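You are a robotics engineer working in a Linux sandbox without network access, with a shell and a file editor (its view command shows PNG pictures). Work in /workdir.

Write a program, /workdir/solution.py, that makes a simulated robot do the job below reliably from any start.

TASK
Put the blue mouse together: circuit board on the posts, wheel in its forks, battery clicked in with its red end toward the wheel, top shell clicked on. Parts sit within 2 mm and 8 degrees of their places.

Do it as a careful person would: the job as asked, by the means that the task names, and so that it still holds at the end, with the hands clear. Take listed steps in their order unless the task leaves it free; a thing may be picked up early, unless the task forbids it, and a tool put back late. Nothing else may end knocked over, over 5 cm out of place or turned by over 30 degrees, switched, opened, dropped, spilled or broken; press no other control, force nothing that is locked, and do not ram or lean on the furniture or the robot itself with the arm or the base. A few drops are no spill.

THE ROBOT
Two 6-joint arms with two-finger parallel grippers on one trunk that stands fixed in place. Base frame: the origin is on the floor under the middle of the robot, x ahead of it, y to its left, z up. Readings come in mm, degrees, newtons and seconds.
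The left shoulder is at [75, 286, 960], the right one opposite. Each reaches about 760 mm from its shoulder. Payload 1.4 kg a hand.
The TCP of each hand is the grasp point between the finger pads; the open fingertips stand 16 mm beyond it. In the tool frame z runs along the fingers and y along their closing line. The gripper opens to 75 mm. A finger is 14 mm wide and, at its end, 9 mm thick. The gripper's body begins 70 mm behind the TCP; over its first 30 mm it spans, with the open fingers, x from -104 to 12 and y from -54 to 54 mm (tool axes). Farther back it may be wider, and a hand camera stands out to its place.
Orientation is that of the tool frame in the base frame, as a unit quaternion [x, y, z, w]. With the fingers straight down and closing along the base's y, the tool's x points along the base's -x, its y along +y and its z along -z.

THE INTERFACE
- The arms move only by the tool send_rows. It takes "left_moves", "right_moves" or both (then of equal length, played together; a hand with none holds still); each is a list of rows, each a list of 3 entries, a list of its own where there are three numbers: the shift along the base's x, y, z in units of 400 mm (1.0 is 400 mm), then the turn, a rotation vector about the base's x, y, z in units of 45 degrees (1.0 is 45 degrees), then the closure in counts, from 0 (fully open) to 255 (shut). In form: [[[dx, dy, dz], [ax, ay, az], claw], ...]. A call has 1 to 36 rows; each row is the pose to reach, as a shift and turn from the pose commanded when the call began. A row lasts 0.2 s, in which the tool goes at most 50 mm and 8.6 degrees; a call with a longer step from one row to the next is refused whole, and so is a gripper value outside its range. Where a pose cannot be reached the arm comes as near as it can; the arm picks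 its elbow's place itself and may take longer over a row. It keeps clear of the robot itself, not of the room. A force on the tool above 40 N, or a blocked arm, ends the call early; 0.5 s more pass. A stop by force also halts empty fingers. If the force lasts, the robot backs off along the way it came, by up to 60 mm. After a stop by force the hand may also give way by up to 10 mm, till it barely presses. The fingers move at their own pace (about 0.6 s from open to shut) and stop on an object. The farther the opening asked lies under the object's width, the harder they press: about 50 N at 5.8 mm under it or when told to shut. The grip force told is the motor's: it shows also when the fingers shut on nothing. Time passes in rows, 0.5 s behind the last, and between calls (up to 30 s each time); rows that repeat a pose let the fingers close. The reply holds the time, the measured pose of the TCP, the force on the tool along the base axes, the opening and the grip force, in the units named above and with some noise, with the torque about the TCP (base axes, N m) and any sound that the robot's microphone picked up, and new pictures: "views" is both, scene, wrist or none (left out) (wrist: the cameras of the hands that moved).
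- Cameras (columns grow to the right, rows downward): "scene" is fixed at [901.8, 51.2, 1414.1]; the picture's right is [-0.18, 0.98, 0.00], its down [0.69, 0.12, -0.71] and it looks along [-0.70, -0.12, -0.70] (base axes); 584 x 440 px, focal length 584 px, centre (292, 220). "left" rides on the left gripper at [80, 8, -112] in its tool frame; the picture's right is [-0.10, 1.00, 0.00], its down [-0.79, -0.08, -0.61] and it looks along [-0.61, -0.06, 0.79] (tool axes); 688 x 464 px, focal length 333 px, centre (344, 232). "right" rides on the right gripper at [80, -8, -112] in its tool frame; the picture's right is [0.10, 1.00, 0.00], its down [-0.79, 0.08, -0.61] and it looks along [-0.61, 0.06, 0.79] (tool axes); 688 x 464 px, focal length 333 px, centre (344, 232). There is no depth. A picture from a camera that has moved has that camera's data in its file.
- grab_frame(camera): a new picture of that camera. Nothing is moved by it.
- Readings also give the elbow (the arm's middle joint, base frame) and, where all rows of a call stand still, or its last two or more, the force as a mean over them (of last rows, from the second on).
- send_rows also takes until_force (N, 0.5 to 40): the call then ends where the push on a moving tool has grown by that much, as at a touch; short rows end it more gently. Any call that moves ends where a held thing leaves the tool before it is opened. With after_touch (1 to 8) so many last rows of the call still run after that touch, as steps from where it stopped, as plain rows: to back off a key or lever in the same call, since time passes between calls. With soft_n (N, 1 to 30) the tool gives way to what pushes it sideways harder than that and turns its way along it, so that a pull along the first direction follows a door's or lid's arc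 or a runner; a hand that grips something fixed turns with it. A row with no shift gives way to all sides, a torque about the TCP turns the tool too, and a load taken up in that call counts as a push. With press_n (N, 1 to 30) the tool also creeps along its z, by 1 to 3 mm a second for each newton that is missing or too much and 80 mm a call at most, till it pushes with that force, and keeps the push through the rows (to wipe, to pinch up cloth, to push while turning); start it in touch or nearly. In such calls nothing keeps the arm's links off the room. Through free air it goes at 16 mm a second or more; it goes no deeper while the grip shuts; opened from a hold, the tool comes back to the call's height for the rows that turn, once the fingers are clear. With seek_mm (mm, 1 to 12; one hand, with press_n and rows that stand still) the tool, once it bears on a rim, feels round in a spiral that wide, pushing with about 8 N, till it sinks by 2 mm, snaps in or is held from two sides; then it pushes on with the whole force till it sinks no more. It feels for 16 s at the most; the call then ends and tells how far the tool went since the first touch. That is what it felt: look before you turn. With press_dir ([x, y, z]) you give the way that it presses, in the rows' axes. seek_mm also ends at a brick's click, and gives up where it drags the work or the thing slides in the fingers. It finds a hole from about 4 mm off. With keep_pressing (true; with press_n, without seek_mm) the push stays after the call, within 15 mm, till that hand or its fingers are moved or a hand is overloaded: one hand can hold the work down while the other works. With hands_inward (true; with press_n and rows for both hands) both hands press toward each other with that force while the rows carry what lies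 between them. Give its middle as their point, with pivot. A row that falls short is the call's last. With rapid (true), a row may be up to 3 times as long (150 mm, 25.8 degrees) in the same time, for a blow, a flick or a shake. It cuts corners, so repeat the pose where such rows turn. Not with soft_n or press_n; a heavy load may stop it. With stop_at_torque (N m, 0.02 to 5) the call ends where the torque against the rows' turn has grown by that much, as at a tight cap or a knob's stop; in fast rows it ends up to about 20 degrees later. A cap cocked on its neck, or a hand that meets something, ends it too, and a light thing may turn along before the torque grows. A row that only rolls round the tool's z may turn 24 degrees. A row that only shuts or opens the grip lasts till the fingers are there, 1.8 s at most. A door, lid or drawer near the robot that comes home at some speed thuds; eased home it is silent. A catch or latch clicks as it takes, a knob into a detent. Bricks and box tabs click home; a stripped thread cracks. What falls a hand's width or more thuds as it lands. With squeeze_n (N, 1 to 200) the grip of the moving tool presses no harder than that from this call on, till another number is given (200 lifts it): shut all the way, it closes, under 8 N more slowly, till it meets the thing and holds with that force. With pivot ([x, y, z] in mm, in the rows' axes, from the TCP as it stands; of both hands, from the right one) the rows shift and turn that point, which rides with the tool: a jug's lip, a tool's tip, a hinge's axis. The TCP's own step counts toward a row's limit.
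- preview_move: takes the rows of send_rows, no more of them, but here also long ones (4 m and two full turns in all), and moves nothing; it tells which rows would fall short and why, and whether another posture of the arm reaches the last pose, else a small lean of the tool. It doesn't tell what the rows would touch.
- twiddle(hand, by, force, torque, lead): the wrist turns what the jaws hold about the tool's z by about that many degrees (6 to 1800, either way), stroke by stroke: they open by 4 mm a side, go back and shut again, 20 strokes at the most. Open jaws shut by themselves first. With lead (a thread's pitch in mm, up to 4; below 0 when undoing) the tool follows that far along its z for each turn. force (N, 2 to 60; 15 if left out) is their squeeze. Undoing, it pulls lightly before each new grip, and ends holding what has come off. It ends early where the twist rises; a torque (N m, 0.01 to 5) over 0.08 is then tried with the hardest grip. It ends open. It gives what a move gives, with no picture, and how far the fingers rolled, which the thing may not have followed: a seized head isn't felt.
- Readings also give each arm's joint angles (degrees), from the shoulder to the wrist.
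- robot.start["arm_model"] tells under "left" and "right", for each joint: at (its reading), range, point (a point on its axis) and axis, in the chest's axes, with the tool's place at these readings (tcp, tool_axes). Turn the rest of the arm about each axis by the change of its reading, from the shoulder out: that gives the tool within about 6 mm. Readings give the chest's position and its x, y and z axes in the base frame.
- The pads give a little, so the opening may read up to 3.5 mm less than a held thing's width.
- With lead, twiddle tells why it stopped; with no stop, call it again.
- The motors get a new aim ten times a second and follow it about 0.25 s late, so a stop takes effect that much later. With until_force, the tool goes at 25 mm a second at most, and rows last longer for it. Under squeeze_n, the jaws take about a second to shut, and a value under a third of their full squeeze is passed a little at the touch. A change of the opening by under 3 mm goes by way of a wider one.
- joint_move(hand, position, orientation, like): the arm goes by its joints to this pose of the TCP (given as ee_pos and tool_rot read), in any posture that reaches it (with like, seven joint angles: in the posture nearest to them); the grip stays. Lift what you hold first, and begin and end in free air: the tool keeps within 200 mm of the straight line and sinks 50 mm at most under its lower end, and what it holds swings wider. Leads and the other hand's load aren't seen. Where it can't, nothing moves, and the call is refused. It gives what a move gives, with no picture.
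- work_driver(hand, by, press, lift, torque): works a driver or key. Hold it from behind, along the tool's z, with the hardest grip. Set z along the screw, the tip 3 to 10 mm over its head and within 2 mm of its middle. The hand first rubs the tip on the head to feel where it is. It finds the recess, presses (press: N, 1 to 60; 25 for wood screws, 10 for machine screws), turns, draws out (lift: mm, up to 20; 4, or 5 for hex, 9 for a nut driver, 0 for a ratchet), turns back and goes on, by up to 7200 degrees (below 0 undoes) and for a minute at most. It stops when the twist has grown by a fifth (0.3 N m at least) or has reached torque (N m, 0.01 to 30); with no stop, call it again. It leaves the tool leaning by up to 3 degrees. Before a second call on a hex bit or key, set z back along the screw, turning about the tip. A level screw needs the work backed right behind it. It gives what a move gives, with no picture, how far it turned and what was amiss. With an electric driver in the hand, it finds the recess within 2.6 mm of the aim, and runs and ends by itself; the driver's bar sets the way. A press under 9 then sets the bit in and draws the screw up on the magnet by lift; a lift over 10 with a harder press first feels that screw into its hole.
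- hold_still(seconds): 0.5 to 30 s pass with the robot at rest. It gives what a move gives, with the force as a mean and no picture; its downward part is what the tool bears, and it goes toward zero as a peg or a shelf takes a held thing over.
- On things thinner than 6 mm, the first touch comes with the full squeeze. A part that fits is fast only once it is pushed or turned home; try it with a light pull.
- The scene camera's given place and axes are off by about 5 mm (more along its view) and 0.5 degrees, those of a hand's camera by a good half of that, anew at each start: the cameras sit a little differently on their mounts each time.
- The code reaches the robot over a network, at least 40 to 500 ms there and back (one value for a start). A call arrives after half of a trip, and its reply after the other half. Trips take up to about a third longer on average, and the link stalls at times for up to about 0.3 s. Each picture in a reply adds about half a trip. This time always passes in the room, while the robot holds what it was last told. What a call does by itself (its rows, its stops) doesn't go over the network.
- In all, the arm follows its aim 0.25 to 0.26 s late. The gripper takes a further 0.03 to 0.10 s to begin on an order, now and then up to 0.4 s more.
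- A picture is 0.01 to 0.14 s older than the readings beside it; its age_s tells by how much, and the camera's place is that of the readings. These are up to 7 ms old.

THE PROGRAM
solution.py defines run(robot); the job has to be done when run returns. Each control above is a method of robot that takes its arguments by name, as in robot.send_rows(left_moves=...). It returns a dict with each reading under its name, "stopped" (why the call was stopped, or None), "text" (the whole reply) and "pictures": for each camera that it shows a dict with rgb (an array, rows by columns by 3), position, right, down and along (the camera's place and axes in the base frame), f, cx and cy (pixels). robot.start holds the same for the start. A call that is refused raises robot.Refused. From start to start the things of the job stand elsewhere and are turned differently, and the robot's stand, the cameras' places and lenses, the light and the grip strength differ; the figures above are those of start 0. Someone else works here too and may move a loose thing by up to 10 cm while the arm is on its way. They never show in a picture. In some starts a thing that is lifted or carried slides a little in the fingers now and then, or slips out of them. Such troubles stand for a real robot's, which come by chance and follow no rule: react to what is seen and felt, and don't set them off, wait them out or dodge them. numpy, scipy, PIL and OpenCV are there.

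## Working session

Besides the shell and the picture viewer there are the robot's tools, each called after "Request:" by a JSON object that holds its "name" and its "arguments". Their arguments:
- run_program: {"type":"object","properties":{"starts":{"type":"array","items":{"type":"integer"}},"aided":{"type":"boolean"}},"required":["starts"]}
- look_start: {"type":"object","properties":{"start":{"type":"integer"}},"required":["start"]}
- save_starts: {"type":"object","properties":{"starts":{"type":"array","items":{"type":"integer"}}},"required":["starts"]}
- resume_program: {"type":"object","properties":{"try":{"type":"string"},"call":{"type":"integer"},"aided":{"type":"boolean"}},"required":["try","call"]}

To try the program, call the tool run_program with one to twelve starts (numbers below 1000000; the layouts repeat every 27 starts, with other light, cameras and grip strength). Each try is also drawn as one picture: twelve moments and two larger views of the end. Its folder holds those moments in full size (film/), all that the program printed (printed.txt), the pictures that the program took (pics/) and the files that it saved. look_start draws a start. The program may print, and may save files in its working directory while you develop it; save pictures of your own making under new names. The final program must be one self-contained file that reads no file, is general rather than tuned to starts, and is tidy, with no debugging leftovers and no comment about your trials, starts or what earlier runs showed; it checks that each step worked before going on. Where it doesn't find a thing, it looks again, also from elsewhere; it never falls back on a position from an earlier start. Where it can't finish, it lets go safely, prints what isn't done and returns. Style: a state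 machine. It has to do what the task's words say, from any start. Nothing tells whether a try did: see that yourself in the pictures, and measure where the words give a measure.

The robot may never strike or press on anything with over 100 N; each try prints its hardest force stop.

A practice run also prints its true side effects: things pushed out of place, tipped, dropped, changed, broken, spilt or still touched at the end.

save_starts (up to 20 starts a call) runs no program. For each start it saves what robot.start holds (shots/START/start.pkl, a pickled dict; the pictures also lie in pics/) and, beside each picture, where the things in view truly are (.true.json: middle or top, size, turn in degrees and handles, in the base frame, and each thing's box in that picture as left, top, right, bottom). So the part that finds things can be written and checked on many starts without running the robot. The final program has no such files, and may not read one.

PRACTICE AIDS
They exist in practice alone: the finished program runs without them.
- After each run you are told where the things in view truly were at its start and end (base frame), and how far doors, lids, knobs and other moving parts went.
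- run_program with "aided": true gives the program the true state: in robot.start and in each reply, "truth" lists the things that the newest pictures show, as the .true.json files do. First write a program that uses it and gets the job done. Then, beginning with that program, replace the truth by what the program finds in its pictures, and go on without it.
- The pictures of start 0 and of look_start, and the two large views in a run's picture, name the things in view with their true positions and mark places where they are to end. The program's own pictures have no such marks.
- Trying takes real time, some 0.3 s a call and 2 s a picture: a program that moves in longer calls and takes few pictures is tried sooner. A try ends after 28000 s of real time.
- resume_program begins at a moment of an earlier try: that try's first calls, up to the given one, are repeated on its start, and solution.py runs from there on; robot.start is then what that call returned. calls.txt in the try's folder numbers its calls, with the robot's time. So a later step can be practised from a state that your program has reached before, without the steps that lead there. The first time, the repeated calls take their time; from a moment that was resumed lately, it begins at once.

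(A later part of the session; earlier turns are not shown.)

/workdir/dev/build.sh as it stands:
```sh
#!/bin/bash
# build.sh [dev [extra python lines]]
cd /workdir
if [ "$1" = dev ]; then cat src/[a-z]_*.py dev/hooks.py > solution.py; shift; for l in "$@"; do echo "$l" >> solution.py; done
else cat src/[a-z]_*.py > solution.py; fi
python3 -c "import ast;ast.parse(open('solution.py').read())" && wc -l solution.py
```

```bash
cd /workdir; cat src/i_work.py
```

```text
# ---------------------------------------------------------------- looking and moving

SIDES = {"left": 1, "right": -1}


class Trouble(Exception):
    """A step has not worked."""


class Workplace:
    """The arms and cameras, used in terms of where things truly are."""

    def __init__(self, robot):
        self.robot = robot
        self.arms = {side: Arm(robot, side) for side in SIDES}
        self.overview = Picture(robot.start["pictures"]["scene"])
        names = [part.name for part in (TUB, BASE, *ORDER)] + [side + " fingers" for side in SIDES]
        self.belief = Belief(self.arms, self.overview.frame, names)
        for side in SIDES:
            self.belief.put(side + " fingers", np.eye(4), 0, side)
        self.known, self.fallen, self.parked = set(), set(), set()
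        self.seated, self.held = (), None
        self.side = "left"
        self.picture, self.camera = self.overview, "scene camera"

    @property
    def arm(self):
        return self.arms[self.side]

    @property
    def tool(self):
        return self.belief[self.side]

    @property
    def level(self):
        return self.belief["bench"][2, 3]

    def place_of(self, part):
        return self.belief[part.name]

    # ---- looking

    def look(self):
        """Takes a picture with the working hand's camera; empty fingers in it show how the camera sits."""
        self.picture = Picture(self.robot.grab_frame(camera=self.side)["pictures"][self.side])
        self.camera = self.side + " camera"
        self.arm.sharpen(self.picture.frame @ inverse(self.arm.mount))
        self.belief.advance(self.side)
        if not self.held:
            fingers = Sighting(self.belief, self.picture, self.camera, self.side + " fingers",
                               gripper(self.arm.opening)).seek()
            if fingers.score > CLEAR and fingers.surprise < 5:
                fingers.accept()

    def look_over(self, afresh=False):
        """Turns to the scene camera's picture: the last one, or a new one with the arms out of the way."""
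        if afresh:
            self.park()
            self.overview = Picture(self.robot.grab_frame(camera="scene")["pictures"]["scene"])
        self.picture, self.camera = self.overview, "scene camera"

    def model_of(self, part):
        return assembled(self.seated) if part is BASE else part.model

    def in_the_way(self, part):
        """The other models that may hide some of the part, in the camera's axes."""
        others = [(other.model, other.name) for other in self.known - {part, BASE, *self.seated}]
        if BASE in self.known - {part}:
            others.append((assembled(tuple(other for other in self.seated if other is not part)), BASE.name))
        if self.picture is not self.overview:
            others.append((gripper(self.arm.opening), self.side))
        return [(model, self.belief.between(self.camera, name).frame) for model, name in others]

    def spot(self, part, *slacks, expected=True):
        """Fits a known part in the newest picture, with ever more slack; tells whether it is there."""
        others, best = self.in_the_way(part), None
        for slack in slacks or (0,):
            sighting = Sighting(self.belief, self.picture, self.camera, part.name, self.model_of(part),
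                                others, slack).seek()
            least = PLAUSIBLE if expected and sighting.surprise < 3 else SURE
            if sighting.score > least and sighting.surprise < 6 and sighting.fit.count > 30:
                if best is None or sighting.merit > best.merit + 0.03:
                    best = sighting
            if best and best.score > CLEAR and best.surprise < 3:
                break
            expected = False
        if best:
            best.accept()
        return best is not None

    def patches(self, part, near, radius):
        """Where the newest picture shows something like the part, likeliest first."""
        found = blobs(self.picture, self.belief[self.camera], part)
        return [place for _, place in sorted(found, key=lambda blob: blob[0] + np.linalg.norm(blob[1] - near) / radius)]

    def identify(self, part, places, least=SURE - 0.05):
        """Tries to recognise the part at one of these places in the newest picture, and from then on knows it."""
        camera, others = self.belief[self.camera], self.in_the_way(part)
        lean = 20 if part in self.fallen else part.lean
        best = None
        for place in places:
            fit = recognise(self.picture, camera, part, self.model_of(part), place, lean, others)
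            if fit.count > 40 and fit.score > least:
                best, least = fit, fit.score
            if least > CLEAR:
                break
        if best is None:
            return False
        frame = camera @ best.frame
        if part is WHEEL and frame[:3, 0] @ self.place_of(BASE)[:3, 0] < 0:
            frame = frame @ pose(rot=turn(np.pi * Z))
        if lean < 10:
            frame = pose(frame[:3, 3], turn(heading(frame) * Z))
        elif part.axis is not None:
            frame = upright(frame, part.axis)
        height = self.level + part.rest + 0.15 * lean
        frame[:3, 3] += (frame[:3, 3] - camera[:3, 3]) * (height - frame[2, 3]) / (frame[2, 3] - camera[2, 3])
        rise = 0.3 if part is BASE else 8 if part in self.fallen else 1 + 0.15 * lean
        self.belief.put(part.name, inverse(self.belief["bench"]) @ frame,
                        part.spreads((15, 15, rise), (lean, lean, 6)), "bench")
        self.known.add(part)
        if not self.spot(part, expected=False) and part is not TUB:
            self.known.discard(part)
        return part in self.known

    def notice(self, parts):
        """Brings up to date which of these loose parts lie in the newest picture, and where."""
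        middle = self.tool[:3, 3]
        for part in parts:
            if part in self.known and self.in_view(part) and not self.spot(part, 0, part.spreads(5, 5)):
                self.known.discard(part)
            if part not in self.known:
                near = [place for place in self.patches(part, middle, 150)[:1] if np.linalg.norm(place - middle) < 190]
                self.identify(part, near)

    def take_bearings(self):
        """Uses the large things in the newest picture to tell where the camera is."""
        for part in (BASE, TUB):
            if part in self.known and self.in_view(part):
                self.spot(part, expected=False)

    def in_view(self, part):
        seen = apply(self.belief.between(self.camera, part.name).frame, part.centre)
        pixel = self.picture.project(seen)
        hand = Drawing(self.picture, [(gripper(self.arm.opening), self.belief.between(self.camera, self.side).frame)])
        return seen[2] < 320 and self.picture.contains(pixel, 20) and hand.cast(pixel[None])[0][0] < 0

    def free_spots(self, part):
        """Places near the bottom shell, on the plain surface that it lies on, that have room for the part."""
        offsets = np.stack(np.meshgrid(*[np.arange(-170.0, 171, 2)] * 2, [0.0]), -1)[:, :, 0]
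        places = apply(self.place_of(BASE) @ pose(-BASE.rest * Z), offsets)
        pixels = self.overview.project(apply(inverse(self.belief["scene camera"]), places))
        grey = cv2.GaussianBlur(self.overview.read(pixels).mean(2), (0, 0), 1)
        rough = cv2.morphologyEx(grey, cv2.MORPH_GRADIENT, np.ones((3, 3))) > 0.13 * grey
        plain = np.uint8(~rough & self.overview.contains(pixels))
        labels, distance = cv2.connectedComponents(plain)[1], np.linalg.norm(offsets, axis=2)
        surface = np.bincount(labels[(plain > 0) & (np.abs(distance - 50) < 10)], minlength=1).argmax()
        room = 2 * cv2.distanceTransform(np.uint8(labels == surface) * plain * (distance < 168), cv2.DIST_L2, 5)
        radius, spots = np.linalg.norm(part.corners[:, :2], axis=1).max(), []
        for _ in range(4):
            row, column = np.unravel_index(room.argmax(), room.shape)
            if room[row, column] > radius and clearance(places[row, column, None], self.boxes(part)) > radius:
                spots.append(places[row, column] + (part.rest - (part is WHEEL)) * Z)
            room[np.linalg.norm(offsets - offsets[row, column], axis=2) < 35] = 0
        return spots

    # ---- moving

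    def boxes(self, *ignored):
        """What the hand must keep clear of."""
        return [BEAM] + [(self.place_of(part), part.low, part.high) for part in self.known - {self.held, *ignored}]

    def outline(self):
        """Points on the underside of the hand and of what it holds, in the tool's axes."""
        points = hand_points(round(self.arm.opening))
        if self.held:
            points = np.vstack([points, apply(self.belief.frames[self.held.name], self.held.corners)])
        return points

    def use(self, side):
        """Makes this the working hand; the other one gets out of the way."""
        for self.side in SIDES.keys() - {side}:
            self.park()
        self.side = side

    def park(self):
        if self.side not in self.parked:
            self.travel(pose((250, 310 * SIDES[self.side], 980), DOWN))
            self.parked.add(self.side)

    def raised(self, frame, height, near):
        """Joint angles for a pose lifted to a height, with the fingers swung outward if need be."""
        place = frame[:3, 3] + max(height - frame[2, 3], 0) * Z
        sideways = unit(np.cross(place - self.arm.pivots[0], Z))
        for swing in np.arange(0, 31, 5) * DEG:
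            joints = self.belief.joints_for(self.side, pose(place, turn(swing * sideways) @ frame[:3, :3]), near)
            if np.isfinite(strain(self.arm, joints)):
                return joints
        return near

    def travel(self, goal):
        """Goes up, across and down to a pose, as low as is clear of everything known."""
        end = self.belief.joints_for(self.side, goal)
        if end is None:
            raise Trouble("a pose is out of reach")
        points, boxes, start, level = self.outline(), self.boxes(), self.tool, self.level
        lowest = level + 130 if max(start[2, 3], goal[2, 3]) > level + 180 else min(start[2, 3], goal[2, 3])
        for height in np.arange(lowest, max(lowest, level + 200) + 1, 15):
            route = [self.raised(start, height, self.arm.joints), self.raised(goal, height, end)]
            swept = np.vstack([apply(self.belief.tool_at(self.side, joints), points)
                               for joints in np.linspace(*route, 16)])
            if min(clearance(swept, boxes), swept[:, 2].min() - level - 18) > 22:
                break
        self.parked.discard(self.side)
        self.check(self.arm.follow([*route, end]))
        if self.arm.adrift:
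            self.arm.anchor()

    def check(self, reply):
        if reply["stopped"]:
            raise Trouble("the arm was stopped: " + str(reply["stopped"]))
        if "out of reach" in reply["text"]:
            raise Trouble("the arm fell short of a pose")

    def miss(self, goal):
        """How far the fingertips are from where they would be at the goal."""
        return apply(goal, FINGERTIP) - apply(self.tool, FINGERTIP)

    def shift(self, goal):
        """Moves the command by as much as the tool is from the goal."""
        arm = self.arm
        joints = self.belief.joints_for(self.side, goal, arm.joints)
        if joints is not None:
            joints = arm.solve(arm.forward(joints)[0] @ inverse(arm.forward(arm.joints)[0]) @ arm.aim, joints)
        if joints is None:
            raise Trouble("a pose is out of reach")
        self.check(arm.follow([joints], 12))

    def touches(self):
        """Whether the tool bears on something below it."""
        lead = -self.arm.lead()[2]
        return lead > 10 or lead > 4.5 and self.arm.force[2] > 2.2

    def steer(self, goal, across, upright, tries=3):
        """Brings the tool to a pose nearby, to within so many mm across and in height."""
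        before = np.zeros(3)
        for _ in range(tries):
            miss, step = self.miss(goal), difference(self.tool, goal)
            share = 0.5 if miss @ before < -0.4 * before @ before else 0.9      # less after an overshoot
            if miss[2] < 0 and self.touches():
                break
            if np.linalg.norm(step[3:]) > 1.5 * DEG:
                self.shift(nudge(self.tool, share * step))
            elif np.hypot(*miss[:2]) > across or abs(miss[2]) > upright:
                miss[2] *= abs(miss[2]) > upright
                self.shift(pose(share * miss) @ self.tool)
            else:
                break
            before = miss

    def descend(self, goal, beyond):
        """Goes down the vertical through the goal until the tool touches; tells whether it has."""
        while not self.touches() and self.miss(goal)[2] < beyond:
            self.shift(pose(np.r_[0.6 * np.clip(self.miss(goal)[:2], -1.5, 1.5), -2.5]) @ self.tool)
        return self.touches()

    def push(self, force):
        """Bears straight down with this force."""
        self.check(self.arm.exert(-force * self.tool[2, :3], FINGERTIP))

    def relax(self):
        """Takes the load off the arm without moving it."""
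        for _ in range(3):
            lead = self.arm.lead()
            if lead[2] < -1.5 or np.hypot(*lead[:2]) > 3:
                self.arm.exert(np.zeros(3), FINGERTIP)

    def rise(self, height):
        self.shift(pose(height * Z) @ self.tool)

    def grip(self, opening):
        self.arm.claw = int(np.clip(round(255 * (1 - opening / 75)), 0, 255))
        self.arm.send([self.arm.aim] * 4)

    def viewpoint(self, place, distance, spin):
        """The hand and the pose from which a place on the bench is most easily seen, past what is held."""
        choices = []
        asides = (-75, 75) if self.held is TOP else (0,)
        for side, pitch, aside, share in itertools.product([self.side] if self.held else SIDES, range(0, -50, -10),
                                                           asides, (1, 0)):
            toward = place - self.arms[side].pivots[0]
            rot = turn((np.arctan2(toward[1], toward[0]) + share * spin) * Z) @ DOWN @ turn(pitch * DEG * Y)
            goal = pose(place, rot) @ pose(aside * Y - FINGERTIP - distance * Z)
            cost = strain(self.arms[side], self.belief.joints_for(side, goal)) + (pitch / 20) ** 2
            cost += (max(25 - clearance(apply(goal, hand_points(75)), self.boxes()), 0) / 5) ** 2
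            choices.append((cost + (side != self.side) + 5 * (1 - share), side, goal))
        return min(choices, key=lambda choice: choice[0])

    def peer(self, place, distance, spin=0.0):
        """Looks at a place with a hand's camera; tells whether that could be done."""
        cost, side, goal = self.viewpoint(place, distance, spin)
        if np.isfinite(cost):
            self.use(side)
            self.arm.claw = 255 if self.held else 0
            self.travel(goal)
            self.look()
        return np.isfinite(cost)
```

```bash
cd /workdir; cat src/j_task.py
```

```text
# ---------------------------------------------------------------- the job

AHEAD = np.array([410, 50, BENCH_HEIGHT])
NEAR, FAR = 85, 170                                     # from the fingertips to what is looked at
BASE_SLACK = BASE.spreads((4, 4, 0), (0, 0, 4))
PATIENCE = 12                                           # setbacks for each part
NUDGES = ((0, 0), (0, -0.8), (0, 0.8), (0, 0), (0.7, 0), (-0.7, 0))     # from the seat, for each try with one grasp
PRESSING = (5, 7, 9, 12, 15, 19, 23, 28)                # N


class Assembly:
    """The state machine. Each state is a method that returns the next one."""

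    def __init__(self, robot):
        self.work = Workplace(robot)
        self.belief = self.work.belief
        self.part = BASE
        self.grasp = self.source = self.stopover = None
        self.failed, self.missed, self.tries = [], [], 0        # kinds of grasp that failed at the seat, or the source
        self.setbacks = collections.Counter()

    def run(self):
        state = self.survey
        while state:
            try:
                state = self.step(state)
            except (Trouble, self.work.robot.Refused) as trouble:
                print(f"Setback with the {self.part.name}: {trouble}.")
                self.setbacks[self.part] += 1
                excess = self.setbacks[self.part] - PATIENCE
                state = self.recover if excess <= 0 else self.give_up if excess <= 3 else None
        missing = [part.name for part in ORDER if part not in self.work.seated]
        print("Not done: " + ", ".join(missing) + "." if missing else "The mouse is put together.")

    def step(self, state):
        return state()

    # ---- finding things

    @property
    def home(self):
        return self.work.place_of(BASE)[:3, 3] if BASE.name in self.belief.frames else AHEAD

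    def leads(self, part):
        """Places where the part may be: where it was, what the scene camera shows, then a sweep of the bench."""
        work, home = self.work, self.home
        if part.name in self.belief.frames:
            yield np.r_[apply(work.place_of(part), part.patch)[:2], work.level + part.rest + part.patch[2]]
        else:
            work.look_over()
            yield from work.patches(part, home, 150)[:2]
        work.look_over(afresh=True)
        yield from work.patches(part, home, 150)[:3]
        for offset in ((0, 0), (-60, 170), (0, -170), (-150, 0), (110, 0)):
            if work.peer(home + (*offset, 0), FAR):
                yield from work.patches(part, home, 150)[:2]

    def examine(self, part, lead, distance, least=SURE - 0.05):
        """Looks for the part at a place; after a setback it does so from another side."""
        work = self.work
        work.known.discard(part)
        if not work.peer(lead, distance, (0, 0, 50, -50)[self.setbacks[self.part] % 4] * DEG):
            return False
        places = [place for place in work.patches(part, lead, 60) if np.linalg.norm(place - lead) < 130]
        return work.identify(part, [*places[:2], lead], least)

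    def search(self, part):
        """Follows the leads. Away from the mouse tall things may stand, so there the hand first stays high."""
        work, tried = self.work, []
        for lead in self.leads(part):
            away = np.linalg.norm(lead - self.home)
            if away > 380 or any(np.linalg.norm(lead - place) < 30 for place in tried):
                continue
            tried.append(lead)
            if away > 235 or BASE.name not in self.belief.frames:
                if not self.examine(part, lead, FAR, PLAUSIBLE):
                    continue
                lead = apply(work.place_of(part), part.patch)
            if self.examine(part, lead, NEAR):
                work.take_bearings()
                work.notice([other for other in ORDER if other not in (part, work.held, *work.seated)])
                return
        raise Trouble(f"the {part.name} was not found")

    def offset(self, part):
        """How far the part is from its seat: across and above in mm, and turned in degrees."""
        frame = self.belief.between(BASE.name, part.name).frame
        step = difference(pose(part.seat), frame if part.axis is None else upright(frame, part.axis))
        return np.array([np.hypot(*step[:2]), step[2], np.linalg.norm(step[3:]) / DEG])

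    def sits(self, part, allowance=1.0):
        """Whether the newest picture shows the part in its seat."""
        seen = self.work.spot(part, part.spreads(0.3, 0.5), part.spreads(4, 8))
        return seen and (self.offset(part) < allowance * np.array([2, 2, 7])).all()

    # ---- the held part

    def target(self, gap=0.0):
        """Where the part is to go, or so far above that."""
        if self.stopover is not None:
            return pose(gap * Z) @ self.stopover
        return self.work.place_of(BASE) @ pose(np.add(self.part.seat, (*NUDGES[self.tries], gap)))

    def tool_for(self, gap):
        return self.target(gap) @ inverse(self.belief.frames[self.part.name])

    @property
    def gap(self):
        """How high the held part is over its target."""
        return -self.work.miss(self.tool_for(0))[2]

    def has_part(self, wider=2.5):
        return -6 < self.work.arm.opening - self.grasp.hold.width < wider

    def glance(self):
        """Takes a picture to follow the part in the fingers; tells whether it was seen there."""
        work, part = self.work, self.part
        if not self.has_part():
            raise Trouble("it has slipped out of the fingers")
        work.look()
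        return work.spot(part, part.spreads((0.2, 0.2, 0.2), 0.3), part.spreads(4, (12, 12, 3)))

    def let_go(self, parent):
        work, part = self.work, self.part
        self.belief.attach(part.name, parent)
        self.belief.loosen(part.name, part.spreads(1.5, 3))
        work.held = None
        work.grip(self.grasp.opening)

    def find_stopover(self, firsts):
        """The easiest way to lay the part down with one of these grasps so that it can go on to its seat."""
        work, part = self.work, self.part
        planner = Planner(self.belief, part, self.failed)
        seconds = planner.shortlist(work.place_of(BASE) @ pose(part.seat), work.boxes(part, BASE, *work.seated), True)
        return planner.detour(firsts, seconds, work.free_spots(part), work.boxes(part))

    # ---- the states

    def survey(self):
        work = self.work
        work.look_over()
        work.identify(TUB, work.patches(TUB, AHEAD, 400)[:3], least=0.3)
        self.search(BASE)
        work.look_over()
        work.spot(BASE, expected=False)
        return self.choose

    def choose(self):
        part = next((part for part in ORDER if part not in self.work.seated), None)
        if part is None:
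            return self.finish
        if part is not self.part:
            self.part, self.failed = part, []
        return self.find

    def find(self):
        self.grasp = None
        self.search(self.part)
        return self.inspect if (self.offset(self.part) < (2, 2, 7)).all() and not self.part.clicks else self.plan

    def plan(self):
        work, part = self.work, self.part
        if self.source is None or np.linalg.norm((work.place_of(part) - self.source)[:3, 3]) > 8:
            self.missed = []
        self.source, self.stopover, self.tries = work.place_of(part), None, 0
        planner = Planner(self.belief, part, self.failed + self.missed)
        around_seat = work.boxes(part, BASE, *work.seated)
        for around in (work.boxes(part), around_seat, work.boxes(BASE, *ORDER)):
            cost, self.grasp = planner.direct(self.source, around, self.target(), around_seat)
            if cost > 7 + 2 * len(self.failed):
                longer, grasp, stopover = self.find_stopover(planner.shortlist(self.source, around, False))
                if longer + 5 < cost:
                    self.grasp, self.stopover = grasp, stopover
            if self.grasp:
                self.missed.append(self.grasp.kind)
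                return self.reach
        raise Trouble("there is no way to grasp it")

    def reach(self):
        """Goes down round the part. If it is hidden from here time and again, the things near it are the guide."""
        work, part, grasp = self.work, self.part, self.grasp
        again = self.missed.count(grasp.kind) > 1

        def over(gap):
            return pose(gap * Z) @ work.place_of(part) @ grasp.tool()

        work.use(grasp.side)
        work.grip(grasp.opening)
        doubt = self.belief.doubt(self.belief.between(work.side, part.name))
        high = HOVER + min(1.5 * np.sqrt(doubt[2, 2]), 25)
        work.travel(over(high))
        for gap, across, upright in ((high, 8, 10), (20, 1.5, 3), (0, 1, 1.5)):
            work.steer(over(gap), across, upright)
            work.look()
            if gap == high or again:
                work.take_bearings()
            if not work.spot(part, 0, part.spreads(5, 5)) and not again:
                raise Trouble("it is not seen where it lay")
        work.steer(over(0), 1.2, 1.5)
        blocked = -work.miss(over(0))[2] > grasp.hold.give
        if work.touches():
            work.relax()
        if blocked and part is not TOP:
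            raise Trouble("something is in the fingers' way")
        return self.make_room if blocked else self.pick

    def make_room(self):
        """Slides the top shell toward the bottom one, with the fingertips above the rim that it lies against."""
        work = self.work
        work.grip(self.grasp.opening)
        above = pose(12 * Z) @ work.place_of(TOP) @ self.grasp.tool()
        inward = above[:3, 1] * np.sign(above[:3, 1] @ (self.home - above[:3, 3]))
        for push in (0, 16, 12):
            work.steer(pose(push * inward) @ above, 2, 1.5)
        raise Trouble("there was no room for a finger beside it")

    def pick(self):
        work, part, hold = self.work, self.part, self.grasp.hold
        work.grip(0)
        for _ in range(2):
            if work.arm.opening > hold.width + 0.4:             # a rim or the part's stand has been caught as well
                if part is TOP:
                    return self.make_room
                work.grip(self.grasp.opening)
                work.steer(pose(2.2 * Z) @ work.tool, 1.2, 0.8, 4)
                work.grip(0)
        if not self.has_part(0.5):
            work.fallen.add(part)
            raise Trouble("the fingers have not closed on it")
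        work.held = part
        self.belief.attach(part.name, work.side)
        frame, across = self.belief.frames[part.name], hold.across
        normal = frame[:3, across] * np.sign(frame[1, across])
        frame = pose(FINGERTIP, turn(np.cross(normal, Y))) @ pose(-FINGERTIP) @ frame
        frame[1, 3] -= apply(frame, hold.point)[1]
        square = np.arange(3) == across
        self.belief.put(part.name, frame, part.spreads(np.where(square, 0.4, 1.5), np.where(square, 4, 1.5)), work.side)
        work.rise(35)
        if not self.glance():
            self.tries = len(NUDGES) - 1
            raise Trouble("it is not seen in the fingers")
        return self.carry

    def carry(self):
        """Brings the part over its target. The top shell hides that, so the hand first stops beside it."""
        work, part = self.work, self.part
        if self.stopover is not None:
            work.travel(self.tool_for(HOVER))
            return self.set_down
        stop = self.tool_for(HOVER)
        if part is TOP:
            beside = [pose(side * work.place_of(BASE)[:3, 0] + 8 * Z) @ stop for side in (-75, 75)]
            stop = min(beside, key=lambda goal: strain(work.arm, self.belief.joints_for(work.side, goal))
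                       + np.linalg.norm(work.miss(goal)) / 50)
        work.travel(stop)
        self.glance()
        if not work.spot(BASE, 0, BASE_SLACK):
            self.search(BASE)
            raise Trouble("the bottom shell was not where it had been")
        if part is TOP:
            work.travel(self.tool_for(HOVER))
        return self.align

    def align(self):
        work, part = self.work, self.part
        if np.linalg.norm(difference(inverse(self.belief.frames[part.name]), self.grasp.tool(held=True))[3:]) > 22 * DEG:
            self.tries = len(NUDGES) - 1
            raise Trouble("it has turned in the fingers")
        for gap, across in ((part.entry + 17, 1.5), (part.entry + 6, 0.7)):
            work.steer(self.tool_for(gap), across, 2.5, 4)
            self.glance()
            if part is TOP:
                work.spot(BASE)
            elif not work.spot(BASE, 0, BASE_SLACK):
                raise Trouble("the bottom shell is not seen")
        work.steer(self.tool_for(gap), 0.5, 3, 4)
        return self.insert

    def insert(self):
        work, part = self.work, self.part
        work.arm.snapped = False
        if not work.descend(self.tool_for(0), 6):
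            raise Trouble("it has not met its seat")
        at_touch = self.gap
        for force in PRESSING:
            seated = work.arm.snapped and force > 7 if part.clicks else self.gap < 0.5
            if seated or force > 9 and (self.gap > 7 or not part.clicks):
                break
            work.push(force)
        work.relax()
        gap = min(self.gap, at_touch + 1)
        if not self.has_part():
            raise Trouble("it has slipped out of the fingers")
        if not (work.arm.snapped if part.clicks else gap < 2.2):
            raise Trouble(f"it has stopped {gap:.0f} mm above its seat")
        return self.release

    def release(self):
        work, part = self.work, self.part
        self.let_go(BASE.name)
        if part.clicks:
            work.seated += (part,)
        work.rise(25)
        work.arm.claw = 0
        work.rise(20)
        return self.choose if part is TOP else self.inspect

    def inspect(self):
        """Checks the part, and those put in before it, from where the hand is and if need be from elsewhere."""
        work, part = self.work, self.part
        doubtful = [other for other in {part, *work.seated} if not other.clicks]
        for spin in (None, 0, 60 * DEG):
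            if spin is None:
                work.look()
            else:
                work.peer(self.home, 70, spin)
            if not work.spot(BASE, BASE.spreads((0.7, 0.7, 0.3), (0, 0, 0.7)), BASE_SLACK):
                self.search(BASE)
            doubtful = [other for other in doubtful if not self.sits(other, 1 if other is part else 1.7)]
            if not doubtful:
                break
        work.seated = tuple(other for other in ORDER if other in {part, *work.seated} and other not in doubtful)
        work.fallen.update(doubtful)
        if doubtful:
            raise Trouble("not seated: " + ", ".join(other.name for other in doubtful))
        self.belief.attach(part.name, BASE.name)
        return self.choose

    def set_down(self):
        work = self.work
        self.glance()
        work.steer(self.tool_for(12), 2, 3)
        work.descend(self.tool_for(0), 15)
        work.relax()
        self.let_go("bench")
        work.rise(35)
        return self.choose

    def recover(self):
        """Backs off. A part that is still held is tried again, or laid down to be grasped anew."""
        work, part = self.work, self.part
        work.relax()
        if work.held and not self.has_part():
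            work.fallen.add(part)
            self.let_go("bench")
        elif self.grasp and not work.held:
            work.grip(self.grasp.opening)
        height = apply(work.tool, work.outline())[:, 2].min() - work.level
        if height < 35:
            work.rise(45 - height)
        if not work.held:
            return self.choose if BASE in work.known else self.survey
        self.tries += 1
        if self.tries >= len(NUDGES):
            self.tries = 0
            self.failed.append(self.grasp.kind)
            stopover = self.find_stopover([(0, self.grasp)])[2]
            self.stopover = self.source if stopover is None else stopover
        return self.carry

    def give_up(self):
        """Lays down what is held: where it came from or, failing that, right where the hand is."""
        work = self.work
        work.relax()
        if work.held:
            if self.setbacks[self.part] == PATIENCE + 1:
                self.stopover = self.source
                work.travel(self.tool_for(HOVER))
            work.descend(work.tool, work.tool[2, 3] - work.level)
            work.relax()
            self.let_go("bench")
            work.rise(35)
        return self.finish

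    def finish(self):
        self.work.use(self.work.side)
        self.work.park()


def run(robot):
    Assembly(robot).run()
```

```bash
cd /workdir; cp -r src /tmp/src_028; mkdir -p dev/keep; cp -r src dev/keep/src_028; dev/build.sh; grep -n "DROP\|pickle\|open(" solution.py | head
```

```text
1843 solution.py
```

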